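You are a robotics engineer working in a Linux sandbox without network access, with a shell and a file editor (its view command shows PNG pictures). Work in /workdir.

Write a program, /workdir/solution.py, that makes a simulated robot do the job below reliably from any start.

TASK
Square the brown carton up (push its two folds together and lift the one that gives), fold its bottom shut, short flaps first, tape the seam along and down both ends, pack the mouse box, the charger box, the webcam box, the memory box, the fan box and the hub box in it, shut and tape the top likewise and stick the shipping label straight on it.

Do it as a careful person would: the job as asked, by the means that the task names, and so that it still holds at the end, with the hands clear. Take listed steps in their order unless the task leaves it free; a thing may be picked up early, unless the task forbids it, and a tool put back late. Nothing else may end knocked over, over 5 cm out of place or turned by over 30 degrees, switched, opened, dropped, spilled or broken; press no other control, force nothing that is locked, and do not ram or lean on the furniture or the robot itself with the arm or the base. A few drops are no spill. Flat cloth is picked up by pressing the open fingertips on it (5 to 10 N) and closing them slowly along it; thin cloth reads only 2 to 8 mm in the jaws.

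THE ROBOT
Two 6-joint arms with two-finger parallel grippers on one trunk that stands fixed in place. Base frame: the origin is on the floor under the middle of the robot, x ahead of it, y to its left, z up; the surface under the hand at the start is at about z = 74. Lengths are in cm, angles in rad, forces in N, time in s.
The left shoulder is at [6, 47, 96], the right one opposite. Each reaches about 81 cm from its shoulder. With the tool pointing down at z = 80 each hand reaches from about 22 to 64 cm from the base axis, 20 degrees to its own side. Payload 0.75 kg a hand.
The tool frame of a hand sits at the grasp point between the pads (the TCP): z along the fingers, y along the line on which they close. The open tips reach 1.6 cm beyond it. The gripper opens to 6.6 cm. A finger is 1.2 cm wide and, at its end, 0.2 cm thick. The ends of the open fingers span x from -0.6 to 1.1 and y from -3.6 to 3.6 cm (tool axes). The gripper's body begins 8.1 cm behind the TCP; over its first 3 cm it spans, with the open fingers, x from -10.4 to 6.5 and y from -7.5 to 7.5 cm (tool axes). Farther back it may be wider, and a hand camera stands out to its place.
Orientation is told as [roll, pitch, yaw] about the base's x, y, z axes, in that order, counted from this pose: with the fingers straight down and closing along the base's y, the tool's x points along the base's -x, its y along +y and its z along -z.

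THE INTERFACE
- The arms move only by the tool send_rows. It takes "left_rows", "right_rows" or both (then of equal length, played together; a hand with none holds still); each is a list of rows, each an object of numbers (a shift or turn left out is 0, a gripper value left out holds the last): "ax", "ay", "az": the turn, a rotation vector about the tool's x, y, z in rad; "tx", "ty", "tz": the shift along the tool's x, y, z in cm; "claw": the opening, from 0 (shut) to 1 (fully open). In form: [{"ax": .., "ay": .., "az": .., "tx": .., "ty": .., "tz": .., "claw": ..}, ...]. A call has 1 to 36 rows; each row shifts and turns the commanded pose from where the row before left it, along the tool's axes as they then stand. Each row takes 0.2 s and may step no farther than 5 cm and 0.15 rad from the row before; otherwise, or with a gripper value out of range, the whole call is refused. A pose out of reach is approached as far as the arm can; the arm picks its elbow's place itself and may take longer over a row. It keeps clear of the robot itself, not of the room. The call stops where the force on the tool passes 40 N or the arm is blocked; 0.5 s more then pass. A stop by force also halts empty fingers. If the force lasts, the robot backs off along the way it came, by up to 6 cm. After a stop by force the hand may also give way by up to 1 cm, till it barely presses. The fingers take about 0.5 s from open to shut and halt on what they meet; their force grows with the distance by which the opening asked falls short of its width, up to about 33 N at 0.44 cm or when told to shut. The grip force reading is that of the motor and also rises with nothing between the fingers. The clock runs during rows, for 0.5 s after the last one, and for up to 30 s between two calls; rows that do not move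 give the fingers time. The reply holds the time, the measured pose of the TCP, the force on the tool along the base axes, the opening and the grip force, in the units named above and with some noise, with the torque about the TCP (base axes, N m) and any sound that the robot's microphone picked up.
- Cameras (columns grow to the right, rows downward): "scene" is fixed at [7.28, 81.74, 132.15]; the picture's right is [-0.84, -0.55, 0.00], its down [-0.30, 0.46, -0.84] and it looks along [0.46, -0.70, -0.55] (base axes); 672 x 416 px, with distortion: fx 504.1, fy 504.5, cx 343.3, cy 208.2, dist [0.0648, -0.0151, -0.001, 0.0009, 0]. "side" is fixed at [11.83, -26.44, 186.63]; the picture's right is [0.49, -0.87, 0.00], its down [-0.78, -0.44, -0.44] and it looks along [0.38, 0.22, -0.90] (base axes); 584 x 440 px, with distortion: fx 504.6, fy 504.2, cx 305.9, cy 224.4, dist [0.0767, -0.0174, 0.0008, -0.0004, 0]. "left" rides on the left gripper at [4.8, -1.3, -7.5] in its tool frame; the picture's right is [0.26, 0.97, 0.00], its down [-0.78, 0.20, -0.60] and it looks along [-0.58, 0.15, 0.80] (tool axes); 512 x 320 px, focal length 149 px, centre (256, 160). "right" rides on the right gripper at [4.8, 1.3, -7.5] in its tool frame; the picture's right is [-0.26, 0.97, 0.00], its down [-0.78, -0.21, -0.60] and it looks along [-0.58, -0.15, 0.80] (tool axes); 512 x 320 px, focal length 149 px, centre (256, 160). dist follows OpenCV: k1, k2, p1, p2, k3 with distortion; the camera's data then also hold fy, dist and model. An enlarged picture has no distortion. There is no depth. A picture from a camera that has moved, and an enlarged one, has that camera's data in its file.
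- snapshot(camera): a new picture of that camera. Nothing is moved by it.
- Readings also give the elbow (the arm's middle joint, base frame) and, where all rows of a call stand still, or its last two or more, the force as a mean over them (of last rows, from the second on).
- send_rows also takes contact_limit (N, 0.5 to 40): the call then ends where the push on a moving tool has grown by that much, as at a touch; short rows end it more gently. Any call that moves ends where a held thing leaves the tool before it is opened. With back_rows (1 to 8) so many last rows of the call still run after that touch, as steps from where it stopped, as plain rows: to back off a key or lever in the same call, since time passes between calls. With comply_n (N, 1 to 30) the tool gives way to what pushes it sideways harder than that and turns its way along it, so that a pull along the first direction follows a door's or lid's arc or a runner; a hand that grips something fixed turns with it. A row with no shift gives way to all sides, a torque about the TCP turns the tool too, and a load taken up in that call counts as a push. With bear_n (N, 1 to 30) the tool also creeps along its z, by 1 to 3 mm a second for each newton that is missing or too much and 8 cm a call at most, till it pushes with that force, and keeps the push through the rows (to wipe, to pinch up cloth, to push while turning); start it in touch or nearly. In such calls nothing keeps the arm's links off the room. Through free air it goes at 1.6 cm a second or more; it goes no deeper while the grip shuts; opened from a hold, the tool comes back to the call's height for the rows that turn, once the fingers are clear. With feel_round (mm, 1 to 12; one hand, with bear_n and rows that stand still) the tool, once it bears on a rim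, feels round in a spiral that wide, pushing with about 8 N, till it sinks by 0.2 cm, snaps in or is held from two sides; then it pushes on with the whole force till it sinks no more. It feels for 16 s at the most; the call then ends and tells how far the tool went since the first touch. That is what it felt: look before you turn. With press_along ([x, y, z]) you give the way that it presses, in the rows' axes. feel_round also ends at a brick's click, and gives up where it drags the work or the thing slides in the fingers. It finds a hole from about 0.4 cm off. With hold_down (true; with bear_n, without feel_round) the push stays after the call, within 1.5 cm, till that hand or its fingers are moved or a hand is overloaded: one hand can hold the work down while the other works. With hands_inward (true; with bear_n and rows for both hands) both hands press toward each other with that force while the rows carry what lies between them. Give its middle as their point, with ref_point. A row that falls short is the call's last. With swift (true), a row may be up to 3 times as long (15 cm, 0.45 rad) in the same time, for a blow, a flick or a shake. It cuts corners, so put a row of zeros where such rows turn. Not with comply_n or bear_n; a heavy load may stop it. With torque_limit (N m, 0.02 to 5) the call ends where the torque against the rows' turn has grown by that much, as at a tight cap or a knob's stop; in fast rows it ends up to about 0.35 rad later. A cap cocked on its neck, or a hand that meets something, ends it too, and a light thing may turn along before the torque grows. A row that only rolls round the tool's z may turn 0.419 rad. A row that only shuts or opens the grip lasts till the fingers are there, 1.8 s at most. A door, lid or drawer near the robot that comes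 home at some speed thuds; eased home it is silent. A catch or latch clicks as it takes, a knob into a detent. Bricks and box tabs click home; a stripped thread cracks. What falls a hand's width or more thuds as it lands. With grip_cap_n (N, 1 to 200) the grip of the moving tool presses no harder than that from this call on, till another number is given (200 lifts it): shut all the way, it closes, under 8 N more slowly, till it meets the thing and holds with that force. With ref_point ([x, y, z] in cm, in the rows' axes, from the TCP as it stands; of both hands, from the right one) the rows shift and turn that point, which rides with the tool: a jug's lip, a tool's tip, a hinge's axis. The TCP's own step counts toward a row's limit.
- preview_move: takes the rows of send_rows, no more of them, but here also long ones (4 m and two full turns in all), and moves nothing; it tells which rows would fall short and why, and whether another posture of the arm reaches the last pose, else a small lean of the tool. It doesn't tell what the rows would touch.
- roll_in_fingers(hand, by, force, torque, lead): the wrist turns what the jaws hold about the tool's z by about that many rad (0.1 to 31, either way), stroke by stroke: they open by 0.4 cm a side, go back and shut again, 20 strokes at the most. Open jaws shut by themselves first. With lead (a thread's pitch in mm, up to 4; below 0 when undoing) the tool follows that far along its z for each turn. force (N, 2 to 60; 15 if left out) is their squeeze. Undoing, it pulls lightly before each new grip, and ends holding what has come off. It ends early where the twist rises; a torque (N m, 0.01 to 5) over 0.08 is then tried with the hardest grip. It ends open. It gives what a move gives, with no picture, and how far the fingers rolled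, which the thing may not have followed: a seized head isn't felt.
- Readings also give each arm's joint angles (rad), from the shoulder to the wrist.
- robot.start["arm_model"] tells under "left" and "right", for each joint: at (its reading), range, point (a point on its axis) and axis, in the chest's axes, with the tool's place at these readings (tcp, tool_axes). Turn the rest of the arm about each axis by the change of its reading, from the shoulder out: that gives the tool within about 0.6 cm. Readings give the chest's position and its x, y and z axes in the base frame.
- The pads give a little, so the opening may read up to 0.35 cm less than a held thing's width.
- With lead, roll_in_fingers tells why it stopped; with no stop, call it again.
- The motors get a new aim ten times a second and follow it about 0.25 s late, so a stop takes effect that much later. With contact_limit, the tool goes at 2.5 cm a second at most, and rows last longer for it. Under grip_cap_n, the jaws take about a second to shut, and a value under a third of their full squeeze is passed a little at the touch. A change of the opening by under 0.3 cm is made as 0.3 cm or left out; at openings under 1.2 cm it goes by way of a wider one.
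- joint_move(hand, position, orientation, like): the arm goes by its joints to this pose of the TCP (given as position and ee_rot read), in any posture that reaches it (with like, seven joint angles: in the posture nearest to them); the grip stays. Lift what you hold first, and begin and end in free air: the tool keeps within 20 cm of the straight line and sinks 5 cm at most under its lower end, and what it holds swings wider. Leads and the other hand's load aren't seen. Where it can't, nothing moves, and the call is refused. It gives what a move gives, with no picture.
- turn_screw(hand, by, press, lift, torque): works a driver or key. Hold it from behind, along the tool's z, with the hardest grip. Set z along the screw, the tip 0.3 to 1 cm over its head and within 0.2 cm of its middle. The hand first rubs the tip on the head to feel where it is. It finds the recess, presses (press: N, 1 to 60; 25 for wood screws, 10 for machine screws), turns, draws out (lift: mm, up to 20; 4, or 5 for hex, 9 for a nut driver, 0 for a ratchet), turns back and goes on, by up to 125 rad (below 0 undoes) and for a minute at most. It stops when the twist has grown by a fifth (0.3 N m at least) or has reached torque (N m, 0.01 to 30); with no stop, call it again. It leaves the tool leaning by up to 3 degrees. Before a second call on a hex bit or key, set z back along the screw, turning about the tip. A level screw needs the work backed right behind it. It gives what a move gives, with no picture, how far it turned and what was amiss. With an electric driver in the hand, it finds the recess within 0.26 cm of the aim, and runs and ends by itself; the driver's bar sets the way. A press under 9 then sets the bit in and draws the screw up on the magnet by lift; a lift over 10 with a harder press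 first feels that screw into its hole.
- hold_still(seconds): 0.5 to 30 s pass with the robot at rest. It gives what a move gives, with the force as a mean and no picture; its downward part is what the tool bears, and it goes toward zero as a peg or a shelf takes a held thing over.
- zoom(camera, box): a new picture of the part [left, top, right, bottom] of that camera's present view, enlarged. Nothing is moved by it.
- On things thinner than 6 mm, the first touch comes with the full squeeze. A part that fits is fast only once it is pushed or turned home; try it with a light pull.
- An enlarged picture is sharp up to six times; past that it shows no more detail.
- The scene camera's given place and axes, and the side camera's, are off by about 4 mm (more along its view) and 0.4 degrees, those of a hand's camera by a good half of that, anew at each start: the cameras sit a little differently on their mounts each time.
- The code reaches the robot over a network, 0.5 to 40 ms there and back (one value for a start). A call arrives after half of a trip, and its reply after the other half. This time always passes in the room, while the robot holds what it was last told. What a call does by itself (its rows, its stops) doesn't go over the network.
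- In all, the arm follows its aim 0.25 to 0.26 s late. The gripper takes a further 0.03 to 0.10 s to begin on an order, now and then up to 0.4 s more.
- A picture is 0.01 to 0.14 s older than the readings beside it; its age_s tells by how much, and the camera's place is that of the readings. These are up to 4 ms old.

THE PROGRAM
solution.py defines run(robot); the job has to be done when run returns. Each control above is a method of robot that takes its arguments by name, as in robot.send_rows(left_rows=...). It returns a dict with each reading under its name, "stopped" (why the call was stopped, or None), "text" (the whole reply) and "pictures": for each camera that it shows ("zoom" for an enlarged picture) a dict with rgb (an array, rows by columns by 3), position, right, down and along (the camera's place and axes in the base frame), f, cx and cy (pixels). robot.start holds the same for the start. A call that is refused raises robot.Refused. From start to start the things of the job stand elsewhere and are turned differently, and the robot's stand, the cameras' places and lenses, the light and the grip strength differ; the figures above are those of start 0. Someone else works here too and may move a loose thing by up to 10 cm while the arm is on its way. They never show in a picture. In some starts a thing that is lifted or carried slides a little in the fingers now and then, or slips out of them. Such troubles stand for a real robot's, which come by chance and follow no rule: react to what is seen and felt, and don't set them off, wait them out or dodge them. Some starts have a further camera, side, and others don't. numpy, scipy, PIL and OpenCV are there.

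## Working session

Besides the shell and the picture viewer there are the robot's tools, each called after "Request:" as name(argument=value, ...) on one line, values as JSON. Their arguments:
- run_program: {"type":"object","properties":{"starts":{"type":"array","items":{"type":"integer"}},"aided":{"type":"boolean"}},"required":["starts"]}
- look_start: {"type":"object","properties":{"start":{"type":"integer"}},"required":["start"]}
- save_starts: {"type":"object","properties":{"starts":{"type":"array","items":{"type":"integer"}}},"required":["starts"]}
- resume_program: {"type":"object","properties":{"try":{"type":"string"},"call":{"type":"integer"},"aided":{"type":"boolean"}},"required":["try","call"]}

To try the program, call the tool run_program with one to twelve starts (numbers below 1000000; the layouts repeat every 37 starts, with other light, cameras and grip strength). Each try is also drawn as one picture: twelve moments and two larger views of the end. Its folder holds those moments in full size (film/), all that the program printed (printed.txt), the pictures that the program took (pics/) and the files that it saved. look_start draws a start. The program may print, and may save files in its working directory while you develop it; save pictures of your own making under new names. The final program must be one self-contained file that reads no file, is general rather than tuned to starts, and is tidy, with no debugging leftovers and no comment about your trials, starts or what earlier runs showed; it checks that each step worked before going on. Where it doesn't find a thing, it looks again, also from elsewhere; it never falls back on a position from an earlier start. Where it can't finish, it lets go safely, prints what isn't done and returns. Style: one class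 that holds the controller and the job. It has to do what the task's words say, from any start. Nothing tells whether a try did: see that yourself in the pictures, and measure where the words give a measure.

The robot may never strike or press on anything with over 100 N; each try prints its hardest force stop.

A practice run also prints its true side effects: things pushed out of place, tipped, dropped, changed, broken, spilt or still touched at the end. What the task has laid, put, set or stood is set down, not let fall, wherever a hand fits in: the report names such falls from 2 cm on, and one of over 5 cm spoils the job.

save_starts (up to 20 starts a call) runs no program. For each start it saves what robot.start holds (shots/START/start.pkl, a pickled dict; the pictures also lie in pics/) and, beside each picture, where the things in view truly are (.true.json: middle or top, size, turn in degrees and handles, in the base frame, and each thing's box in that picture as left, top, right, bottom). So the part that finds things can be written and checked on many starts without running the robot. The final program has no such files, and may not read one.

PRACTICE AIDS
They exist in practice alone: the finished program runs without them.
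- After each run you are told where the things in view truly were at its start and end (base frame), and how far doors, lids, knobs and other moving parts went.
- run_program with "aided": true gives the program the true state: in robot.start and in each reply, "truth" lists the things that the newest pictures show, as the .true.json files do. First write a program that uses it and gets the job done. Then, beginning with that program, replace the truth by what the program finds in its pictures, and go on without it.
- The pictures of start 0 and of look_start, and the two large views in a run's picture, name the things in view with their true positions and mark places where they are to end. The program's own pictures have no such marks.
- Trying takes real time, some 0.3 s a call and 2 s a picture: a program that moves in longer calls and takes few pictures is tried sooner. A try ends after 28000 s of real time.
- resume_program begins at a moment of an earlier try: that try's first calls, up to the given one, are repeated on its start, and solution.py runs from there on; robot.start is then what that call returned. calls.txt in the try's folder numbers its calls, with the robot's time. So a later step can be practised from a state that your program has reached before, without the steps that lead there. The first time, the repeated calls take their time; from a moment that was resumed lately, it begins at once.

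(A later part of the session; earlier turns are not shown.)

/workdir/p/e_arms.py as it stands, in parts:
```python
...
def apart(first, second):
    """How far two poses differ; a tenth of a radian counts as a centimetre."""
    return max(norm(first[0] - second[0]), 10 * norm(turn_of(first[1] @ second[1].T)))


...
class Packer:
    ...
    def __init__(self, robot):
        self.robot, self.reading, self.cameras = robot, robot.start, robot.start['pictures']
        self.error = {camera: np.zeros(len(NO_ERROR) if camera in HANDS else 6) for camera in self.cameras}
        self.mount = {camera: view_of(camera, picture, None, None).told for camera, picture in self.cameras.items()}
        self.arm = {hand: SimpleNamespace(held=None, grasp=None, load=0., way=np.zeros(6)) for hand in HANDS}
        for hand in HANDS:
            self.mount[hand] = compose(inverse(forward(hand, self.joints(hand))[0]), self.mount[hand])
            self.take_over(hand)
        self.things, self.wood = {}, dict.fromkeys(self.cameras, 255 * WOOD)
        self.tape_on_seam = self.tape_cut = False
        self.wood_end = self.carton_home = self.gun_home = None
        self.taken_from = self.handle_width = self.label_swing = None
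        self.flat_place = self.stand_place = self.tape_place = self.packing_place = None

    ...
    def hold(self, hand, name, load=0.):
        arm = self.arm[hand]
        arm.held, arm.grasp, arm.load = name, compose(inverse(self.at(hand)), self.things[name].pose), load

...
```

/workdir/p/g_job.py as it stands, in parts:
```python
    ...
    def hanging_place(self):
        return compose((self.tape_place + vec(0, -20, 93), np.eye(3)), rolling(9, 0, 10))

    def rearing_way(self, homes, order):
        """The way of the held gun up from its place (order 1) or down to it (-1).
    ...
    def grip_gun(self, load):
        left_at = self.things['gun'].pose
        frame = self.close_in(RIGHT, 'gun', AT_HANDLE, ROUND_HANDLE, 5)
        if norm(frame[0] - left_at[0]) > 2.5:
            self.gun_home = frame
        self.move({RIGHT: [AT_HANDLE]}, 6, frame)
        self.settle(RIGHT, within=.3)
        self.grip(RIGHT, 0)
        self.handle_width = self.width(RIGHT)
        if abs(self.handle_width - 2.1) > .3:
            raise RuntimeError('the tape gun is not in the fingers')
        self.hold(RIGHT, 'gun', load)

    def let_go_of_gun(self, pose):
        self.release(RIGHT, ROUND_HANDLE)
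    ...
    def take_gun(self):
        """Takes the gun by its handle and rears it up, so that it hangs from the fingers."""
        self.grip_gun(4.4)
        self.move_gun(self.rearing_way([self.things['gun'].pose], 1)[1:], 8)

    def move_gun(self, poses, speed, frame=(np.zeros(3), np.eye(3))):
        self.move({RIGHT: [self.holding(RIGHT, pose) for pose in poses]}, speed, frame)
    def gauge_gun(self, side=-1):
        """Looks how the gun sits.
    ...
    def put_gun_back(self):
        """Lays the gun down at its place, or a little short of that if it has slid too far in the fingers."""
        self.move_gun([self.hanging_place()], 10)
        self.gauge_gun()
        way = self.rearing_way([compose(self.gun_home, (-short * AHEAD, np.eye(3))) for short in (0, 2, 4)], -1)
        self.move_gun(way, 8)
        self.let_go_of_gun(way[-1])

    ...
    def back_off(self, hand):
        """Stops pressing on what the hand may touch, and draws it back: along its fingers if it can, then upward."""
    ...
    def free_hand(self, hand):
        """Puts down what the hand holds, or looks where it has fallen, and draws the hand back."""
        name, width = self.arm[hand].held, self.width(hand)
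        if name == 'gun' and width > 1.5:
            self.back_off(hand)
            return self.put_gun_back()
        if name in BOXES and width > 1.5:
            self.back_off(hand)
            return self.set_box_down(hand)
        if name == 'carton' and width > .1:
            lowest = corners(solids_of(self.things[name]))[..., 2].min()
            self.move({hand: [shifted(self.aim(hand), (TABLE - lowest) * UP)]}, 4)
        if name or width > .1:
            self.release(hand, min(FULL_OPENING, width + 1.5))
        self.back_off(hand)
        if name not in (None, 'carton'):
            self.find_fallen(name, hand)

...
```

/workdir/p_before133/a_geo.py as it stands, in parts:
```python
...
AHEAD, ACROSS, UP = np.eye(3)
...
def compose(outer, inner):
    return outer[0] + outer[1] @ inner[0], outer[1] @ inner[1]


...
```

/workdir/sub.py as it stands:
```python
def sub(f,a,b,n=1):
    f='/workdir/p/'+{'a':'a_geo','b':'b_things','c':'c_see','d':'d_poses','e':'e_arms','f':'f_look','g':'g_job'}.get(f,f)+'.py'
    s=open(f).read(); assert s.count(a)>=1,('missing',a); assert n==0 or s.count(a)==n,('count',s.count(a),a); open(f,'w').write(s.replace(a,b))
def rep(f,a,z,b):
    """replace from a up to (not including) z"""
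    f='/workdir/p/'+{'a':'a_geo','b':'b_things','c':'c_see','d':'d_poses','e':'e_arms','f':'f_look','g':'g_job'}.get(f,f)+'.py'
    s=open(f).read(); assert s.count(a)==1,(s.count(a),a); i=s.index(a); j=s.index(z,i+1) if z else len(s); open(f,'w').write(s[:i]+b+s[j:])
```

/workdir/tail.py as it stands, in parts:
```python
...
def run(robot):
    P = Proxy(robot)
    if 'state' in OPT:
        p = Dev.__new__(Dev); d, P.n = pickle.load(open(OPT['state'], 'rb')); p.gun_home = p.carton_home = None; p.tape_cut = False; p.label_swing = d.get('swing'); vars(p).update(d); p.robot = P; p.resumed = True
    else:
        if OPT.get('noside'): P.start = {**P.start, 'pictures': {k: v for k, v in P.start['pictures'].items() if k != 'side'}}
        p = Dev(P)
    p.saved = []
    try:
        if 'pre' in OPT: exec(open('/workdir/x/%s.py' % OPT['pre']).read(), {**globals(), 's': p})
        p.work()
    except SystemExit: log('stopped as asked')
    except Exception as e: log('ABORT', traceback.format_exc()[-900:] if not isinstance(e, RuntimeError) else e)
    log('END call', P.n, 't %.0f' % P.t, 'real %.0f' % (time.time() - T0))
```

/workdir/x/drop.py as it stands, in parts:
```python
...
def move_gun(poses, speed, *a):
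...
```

```bash
cd /workdir; cat > /tmp/e1.py <<'EOF'
from sub import *
sub('g', '''        self.move_gun(self.rearing_way([self.things['gun'].pose], 1)[1:], 8)
''', '''        self.move_gun(self.rearing_way([self.things['gun'].pose], 1)[1:], 8)
        self.gun_hangs = True
''')
sub('g', '''        self.move_gun([self.hanging_place()], 10)
        self.gauge_gun()
        way = self.rearing_way([compose(self.gun_home, (-short * AHEAD, np.eye(3))) for short in (0, 2, 4)], -1)
        self.move_gun(way, 8)
''', '''        if self.gun_hangs:
            self.move_gun([self.hanging_place()], 10)
            self.gauge_gun()
        way = self.rearing_way([compose(self.gun_home, (-short * AHEAD, np.eye(3))) for short in (0, 2, 4)], -1)
        nearest, self.gun_hangs = np.argmin([apart(pose, self.things['gun'].pose) for pose in way]), False
        self.move_gun(way[nearest:], 8)
''')
sub('g', '''        if name == 'gun' and width > 1.5:
            self.back_off(hand)
            return self.put_gun_back()
''', '''        if name == 'gun' and width > 1.5:
            if self.gun_hangs:
                self.back_off(hand)
            return self.put_gun_back()
''')
sub('g', '''        self.hold(RIGHT, 'gun', load)
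''', '''        self.hold(RIGHT, 'gun', load)
        self.gun_hangs = False
''')
sub('e', "self.tape_on_seam = self.tape_cut = False", "self.tape_on_seam = self.tape_cut = self.gun_hangs = False")
EOF
PYTHONPATH=. python3 /tmp/e1.py; sed -i 's/p.tape_cut = False;/p.tape_cut = p.gun_hangs = False;/' tail.py; cat x/rec0.py x/rec1.py x/drop.py; ./build v=0 state=/workdir/runs/133_start446/e306.pkl from=5 to=6 pre=rec0 keep=1
```

```text
s.recover()
s.tape_cut = True
s.attempt(s.recover) or s.attempt(s.recover)
import sys, os, re, numpy as np
seed = int(abs(s.reading['left_position'][0] * 1000 + s.reading['right_position'][1] * 37000))
dice = np.random.default_rng(seed)
count = [0]
real = s.move_gun
def move_gun(poses, speed, *a):
    if sys._getframe(1).f_code.co_name != 'take_gun' or count[0] >= OPT.get('drops', 4):
        return real(poses, speed, *a)
    count[0] += 1
    u = dice.uniform(2.2, 6.3); k = int(u)
    part = poses[:k] + [straight(poses[k - 1], poses[k], 100)[min(99, int(100 * (u - k)))]]
    real(part, speed)
    s.grip(RIGHT, s.width(RIGHT) + .5); s.wait(.6); s.grip(RIGHT, 0)
    s.robot.snapshot(camera='side' if 'side' in s.cameras else 'scene')
    t = s.robot.T['red tape gun']
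    log('DROP u %.1f' % u, 'home', s.gun_home[0], 'w %.2f' % s.width(RIGHT), {k: t.get(k) for k in ('centre', 'yaw', 'tilt')})
    raise RuntimeError('dropped')
s.move_gun = move_gun
if OPT.get('notape', 1):
    def roll(*a): s.put_gun_back(); s.slide_gun_home(); log('GUN OK'); raise SystemExit
    s.roll = roll
```

Request:
resume_program(try="133_start446", call=306, aided=true)

```text
start 446: the program ran to its end; ended at 788 s after 161 calls; force stops 0; side effects: none; picture: runs/138_start446/film.png
truly, at the start (base frame, cm): brown carton middle [42.0, 12.6, 74.2], turned -89.0 degrees; mouse box middle [36.4, 30.5, 75.9], turned -1.0 degrees; brown carton inside top [37.5, 12.5, 82.3], turned -89.0 degrees; charger box middle [41.8, 40.4, 75.7], turned -80.0 degrees; webcam box middle [49.4, 29.5, 76.3], turned -32.0 degrees; memory box middle [69.6, 39.2, 75.0], turned 28.0 degrees; fan box middle [56.1, 42.7, 75.2], turned -35.0 degrees; hub box middle [61.8, 15.4, 75.2], turned 8.0 degrees; shipping label middle [57.3, -41.5, 81.5], turned -74.0 degrees; brown carton back bottom flap middle [33.1, -3.5, 75.1], turned to 0.0 degrees (shut 90.0, open 0.0); brown carton back wall middle [42.2, -3.4, 75.1], turned to 178.0 degrees (shut 90.0, open 0.0); brown carton front bottom flap middle [32.8, 12.5, 74.2], turned to 0.0 degrees (shut 90.0, open 0.0); brown carton left bottom flap middle [33.2, 15.5, 74.8], turned to 0.0 degrees (shut 90.0, open 0.0); brown carton left wall middle [41.9, 15.6, 74.8], turned to 2.0 degrees (shut 90.0, open 0.0); brown carton back top flap middle [51.4, -3.2, 75.1], turned to 0.0 degrees (shut 90.0, open 0.0); brown carton left top flap middle [50.7, 15.8, 74.8], turned to 0.0 degrees (shut 90.0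, open 0.0)
truly, at the end (base frame, cm): brown carton middle [37.6, -8.9, 87.1], turned -2.0 degrees; mouse box middle [51.8, 59.8, 75.9], turned 91.0 degrees; brown carton inside top [37.9, -0.7, 91.6], turned -2.0 degrees; charger box middle [41.8, 40.4, 75.7], turned -80.0 degrees; webcam box middle [59.4, 52.5, 76.3], turned -60.0 degrees; memory box middle [38.9, 59.7, 75.0], turned 150.0 degrees; fan box middle [56.1, 42.7, 75.2], turned -35.0 degrees; hub box middle [44.5, 52.3, 75.2], turned -91.0 degrees; shipping label middle [57.3, -41.5, 81.5], turned -74.0 degrees; label feeder middle [59.8, -40.8, 77.7], turned -74.0 degrees
truly, parts that move: brown carton back bottom flap turns from 90 (shut) to 0 (open) degrees: 0 at the start, 0 to 90.3 on the way, 90.3 at the end; brown carton back wall turns from 90 (shut) to 0 (open) degrees: 178 at the start, 87.8 to 178 on the way, 87.8 at the end; brown carton front bottom flap turns from 90 (shut) to 0 (open) degrees: 0 at the start, 0 to 90.3 on the way, 90.2 at the end; brown carton left bottom flap turns from 90 (shut) to 0 (open) degrees: 0 at the start, 0 to 90.2 on the way, 90 at the end; brown carton left wall turns from 90 (shut) to 0 (open) degrees: 2 at the start, 2 to 92.2 on the way, 92.2 at the end; brown carton back top flap turns from 90 (shut) to 0 (open) degrees: 0 at the start, 0 to 0 on the way, 0 at the end; brown carton left top flap turns from 90 (shut) to 0 (open) degrees: 0 at the start, 0 to 0 on the way, 0 at the end; brown carton right bottom flap turns from 90 (shut) to 0 (open) degrees: 90 at the start, 88.1 to 90 on the way, 90 at the end
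```

```bash
cd /workdir; cut -c1-190 runs/138_start446/log.txt | grep -v "spot carton" | head -60
```

```text
RECOVER 306
   321 MISS gun gun [ 32.57 -28.26  76.9 ] yaw -35.2 q0.33 c0.13 moved 7.5 |  | <genexpr>:1258 spot_fallen:1259 find_fallen:1293
   321 MISS gun gun [ 52.01 -37.87  79.79] yaw -27.0 q0.48 c0.08 moved 16.1 |  | <genexpr>:1258 spot_fallen:1259 find_fallen:1293
   321 spot gun gun [ 32.34 -27.91  80.08] yaw -26.6 q0.85 c0.46 moved 7.7 |  | <genexpr>:1258 spot_fallen:1259 find_fallen:1293
   321 spot gun gun [ 32.35 -27.92  80.09] yaw -26.6 q0.86 c0.46 moved 7.8 |  | <genexpr>:1258 spot_fallen:1259 find_fallen:1293
   321 MISS gun gun [ 39.02 -31.3   79.2 ] yaw -26.6 q0.46 c0.21 moved 4.5 |  | <genexpr>:1258 spot_fallen:1259 find_fallen:1293
   321 spot gun gun [ 34.29 -28.87  82.52] yaw -27.1 q0.69 c0.46 moved 6.0 |  | <genexpr>:1258 spot_fallen:1259 find_fallen:1293
   321 MISS gun gun [ 38.72 -31.19  78.04] yaw 152.3 q0.65 c0.29 moved 4.3 |  | <genexpr>:1258 spot_fallen:1259 find_fallen:1293
   321 MISS gun gun [ 38.31 -30.9   77.11] yaw 153.3 q0.67 c0.28 moved 4.2 |  | <genexpr>:1258 spot_fallen:1259 find_fallen:1293
   338 spot gun gun [ 27.45 -34.88  76.9 ] yaw -83.8 q0.84 c0.32 moved 8.5 | err [0.45 0.02 0.  ] 0.2 tilt 0 | <genexpr>:1258 spot_fallen:1259 find_fallen:1293
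   338 MISS gun gun [28.44 -1.5  78.1 ] yaw 55.4 q0.60 c0.02 moved 26.8 | err [ 1.44 33.4   1.2 ] 139.4 tilt 0 | <genexpr>:1258 spot_fallen:1259 find_fallen:1293
   338 MISS gun gun [36.58 -8.06 80.07] yaw 177.6 q0.63 c0.08 moved 20.3 | err [ 9.58 26.84  3.17] -98.4 tilt 0 | <genexpr>:1258 spot_fallen:1259 find_fallen:1293
   338 MISS gun gun [28.89 -8.75 80.33] yaw 71.8 q0.43 c0.09 moved 19.5 | err [ 1.89 26.15  3.43] 155.8 tilt 0 | <genexpr>:1258 spot_fallen:1259 find_fallen:1293
   338 spot gun gun [35.06 -6.44 77.57] yaw -178.0 q0.86 c-0.01 moved 21.7 | err [ 8.06 28.46  0.67] -94.0 tilt 0 | <genexpr>:1258 spot_fallen:1259 find_fallen:1293
   338 MISS gun gun [48.39  1.7  83.41] yaw -61.7 q0.63 c0.07 moved 33.7 | err [21.39 36.6   6.51] 22.3 tilt 0 | <genexpr>:1258 spot_fallen:1259 find_fallen:1293
   338 MISS gun gun [32.06 -7.78 78.61] yaw -2.8 q0.52 c0.08 moved 20.1 | err [ 5.06 27.12  1.71] 81.2 tilt 0 | <genexpr>:1258 spot_fallen:1259 find_fallen:1293
   338 MISS gun gun [29.92 -7.56 76.8 ] yaw -3.8 q0.45 c0.07 moved 20.5 | err [ 2.92 27.34 -0.1 ] 80.2 tilt 0 | <genexpr>:1258 spot_fallen:1259 find_fallen:1293
   342 spot gun gun [ 27.42 -34.99  76.9 ] yaw -83.5 q0.84 c0.30 moved 0.1 | err [ 0.42 -0.09  0.  ] 0.5 tilt 0 | hover:1305 close_in:1313 grip_gun:1958
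   348 spot gun gun [ 27.43 -35.04  76.9 ] yaw -83.3 q0.83 c0.35 moved 0.1 | err [ 0.43 -0.14  0.  ] 0.7 tilt 0 | close_in:1316 grip_gun:1958 slide_gun_home:1981
   357 spot gun gun [ 45.66 -20.91  76.9 ] yaw -6.4 q0.92 c0.20 moved 0.3 | err [0.26 0.19 0.  ] -0.4 tilt 0 | let_go_of_gun:1974 slide_gun_home:1986 recover:2284
STEP 5 shut and tape the bottom  call 358 t 632 real 104
   382 spot gun gun [ 45.7  -20.94  76.9 ] yaw -6.3 q0.95 c0.30 moved 0.1 | err [0.3  0.16 0.  ] -0.3 tilt 0 | hover:1305 close_in:1313 grip_gun:1958
   386 spot gun gun [ 45.66 -20.98  76.9 ] yaw -6.5 q0.95 c0.29 moved 0.1 | err [0.26 0.12 0.  ] -0.5 tilt 0 | close_in:1316 grip_gun:1958 take_gun:1992
   393 gauge gun slid [0.23 0.05 0.28] [ 0.4 -0.1  0.4] w 2.16 | err [ 0.19  0.06 -0.12] -0.9 tilt 90 | gauge_gun:2009 run_tape:2100 tape_seam:2125
    399 heard: rip
   406 gauge gun slid [ 0.36 -0.01 -0.18] [-0.6  1.1 -0.2] w 2.46 | err [ 0.27  0.03 -0.16] -1.1 tilt 91 | gauge_gun:2009 tape_end:2059 run_tape:2102
    408 heard: rip, rip
   412 gauge gun slid [ 0.13  0.03 -0.01] [0.1 0.7 0.3] w 2.16 | err [ 0.17  0.07 -0.12] 1.1 tilt 92 | gauge_gun:2009 tape_end:2067 run_tape:2102
    415 heard: rip
    416 heard: rip, rip
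    420 heard: rip, rip, rip
    427 heard: rip
   433 gauge gun slid [ 0.5   0.03 -0.13] [ 0.5 -1.4  0.2] w 2.62 | err [ 0.28  0.08 -0.07] -0.3 tilt 90 | gauge_gun:2009 tape_end:2059 run_tape:2115
    434 heard: rip
    435 heard: rip, rip
   439 gauge gun slid [ 0.23 -0.13 -0.09] [-0.6  0.2  1.5] w 2.67 | err [ 0.37  0.1  -0.36] -0.0 tilt 89 | gauge_gun:2009 tape_end:2067 run_tape:2115
    440 heard: snap
   446 gauge gun slid [-0.47  0.16  0.28] [-0.2 -0.1  1.2] w 2.16 | err [0.14 0.02 0.56] -2.1 tilt 91 | gauge_gun:2009 put_gun_back:2015 tape_seam:2126
   453 spot gun gun [ 46.3  -20.56  76.9 ] yaw -6.8 q0.92 c0.26 moved 0.8 | err [0.3  0.24 0.  ] 0.2 tilt 0 | let_go_of_gun:1974 put_gun_back:2019 tape_seam:2126
   tape [0.12 0.11 0.14 0.36 0.36 0.36 0.24 0.23 0.24 0.24 0.26 0.26 0.28 0.3  0.32 0.31 0.33]
END call 467 t 788 real 269
```

```bash
cd /workdir; ./build v=0 state=/workdir/runs/133_start455/e304.pkl from=5 to=5 pre=rec0 keep=1
```

```text
(no output)
```

Request:
resume_program(try="133_start455", call=304, aided=true)

```text
start 455: the program ran to its end; ended at 569 s after 37 calls; force stops 0; side effects: none; picture: runs/139_start455/film.png
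truly, at the start (base frame, cm): brown carton middle [43.0, 13.0, 74.2], turned -90.0 degrees; mouse box middle [31.7, 37.5, 75.9], turned -166.0 degrees; brown carton inside top [38.5, 13.0, 82.3], turned -90.0 degrees; charger box middle [34.0, 50.0, 75.7], turned -77.0 degrees; webcam box middle [46.8, 29.4, 76.3], turned -106.0 degrees; memory box middle [62.6, 34.1, 75.0], turned -77.0 degrees; fan box middle [65.3, 11.9, 75.2], turned 164.0 degrees; hub box middle [56.7, 46.6, 75.2], turned -32.0 degrees; shipping label middle [53.5, -37.5, 81.5], turned -90.0 degrees; brown carton back bottom flap middle [33.9, -3.0, 75.1], turned to 0.0 degrees (shut 90.0, open 0.0); brown carton front bottom flap middle [33.9, 13.0, 74.2], turned to 0.0 degrees (shut 90.0, open 0.0); brown carton back wall middle [43.0, -3.0, 75.1], turned to 178.0 degrees (shut 90.0, open 0.0); brown carton left bottom flap middle [34.3, 16.0, 74.8], turned to 0.0 degrees (shut 90.0, open 0.0); brown carton left wall middle [43.0, 16.0, 74.8], turned to 2.0 degrees (shut 90.0, open 0.0); brown carton back top flap middle [52.1, -3.0, 75.1], turned to 0.0 degrees (shut 90.0, open 0.0); brown carton front top flap middle [52.1, 13.0, 74.2], turned to 0.0 degrees (shut 90.0, open 0.0)
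truly, at the end (base frame, cm): brown carton middle [37.4, -11.2, 87.1], turned -2.0 degrees; mouse box middle [55.0, 58.1, 75.9], turned 0.0 degrees; charger box middle [34.0, 50.0, 75.7], turned -77.0 degrees; webcam box middle [44.6, 59.8, 76.3], turned 30.0 degrees; memory box middle [34.0, 58.3, 75.0], turned -90.0 degrees; fan box middle [47.8, 50.8, 75.2], turned -150.0 degrees; hub box middle [56.7, 46.6, 75.2], turned -32.0 degrees; shipping label middle [53.5, -37.5, 81.5], turned -90.0 degrees; label feeder middle [56.1, -37.5, 77.7], turned -90.0 degrees
truly, parts that move: brown carton back bottom flap turns from 90 (shut) to 0 (open) degrees: 0 at the start, 0 to 89 on the way, 52 at the end; brown carton front bottom flap turns from 90 (shut) to 0 (open) degrees: 0 at the start, 0 to 90.3 on the way, 53.2 at the end; brown carton back wall turns from 90 (shut) to 0 (open) degrees: 178 at the start, 89.3 to 178 on the way, 89.6 at the end; brown carton left bottom flap turns from 90 (shut) to 0 (open) degrees: 0 at the start, 0 to 90 on the way, 87.7 at the end; brown carton left wall turns from 90 (shut) to 0 (open) degrees: 2 at the start, 2 to 90.7 on the way, 90.4 at the end; brown carton back top flap turns from 90 (shut) to 0 (open) degrees: 0 at the start, 0 to 0 on the way, 0 at the end; brown carton front top flap turns from 90 (shut) to 0 (open) degrees: 0 at the start, 0 to 0.8 on the way, 0.8 at the end; brown carton right bottom flap turns from 90 (shut) to 0 (open) degrees: 90 at the start, 87.8 to 90 on the way, 87.8 at the end
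```

```bash
cd /workdir; cut -c1-190 runs/139_start455/log.txt | grep -v "spot carton" | grep -v MISS | head -60
```

```text
RECOVER 304
   320 spot gun gun [ 28.87 -32.99  80.09] yaw 23.6 q0.95 c0.39 moved 3.8 | err [ 0.27  0.31 -0.01] 0.6 tilt 28 | <genexpr>:1258 spot_fallen:1259 find_fallen:1293
   327 spot gun gun [ 28.93 -33.03  80.  ] yaw 23.0 q0.95 c0.45 moved 0.1 | err [ 0.23  0.27 -0.1 ] -0.0 tilt 28 | hover:1305 close_in:1313 grip_gun:1958
   331 spot gun gun [ 28.9  -33.03  80.06] yaw 22.8 q0.96 c0.48 moved 0.1 | err [ 0.2   0.27 -0.04] -0.2 tilt 28 | close_in:1316 grip_gun:1958 slide_gun_home:1981
   340 spot gun gun [ 45.32 -22.22  76.9 ] yaw -0.2 q0.92 c0.27 moved 0.2 | err [0.22 0.28 0.  ] -0.2 tilt 0 | let_go_of_gun:1974 slide_gun_home:1986 recover:2284
END call 341 t 568 real 70
```

```bash
cd /workdir; awk 'length>120' p/*.py; ./build v=0; cat sm
```

```text
#!/bin/bash
# summary of all starts of the newest (or given) run
R=${1:-$(ls -t /workdir/runs | head -1 | cut -d_ -f1)}
for d in $(ls -d /workdir/runs/${R}_* | sort -t_ -k2.6n); do echo "== $(basename $d): $(grep STEP $d/log.txt | tail -1 | cut -c1-60) | $(tail -1 $d/log.txt | cut -c1-60)"; grep -E "ERROR|STOPPED|REFUSED|MISS|NOTHING|Traceback|Error:|out of reach" $d/log.txt | grep -v ABORT | cut -c1-${W:-230} | head -${N:-6}; done
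```

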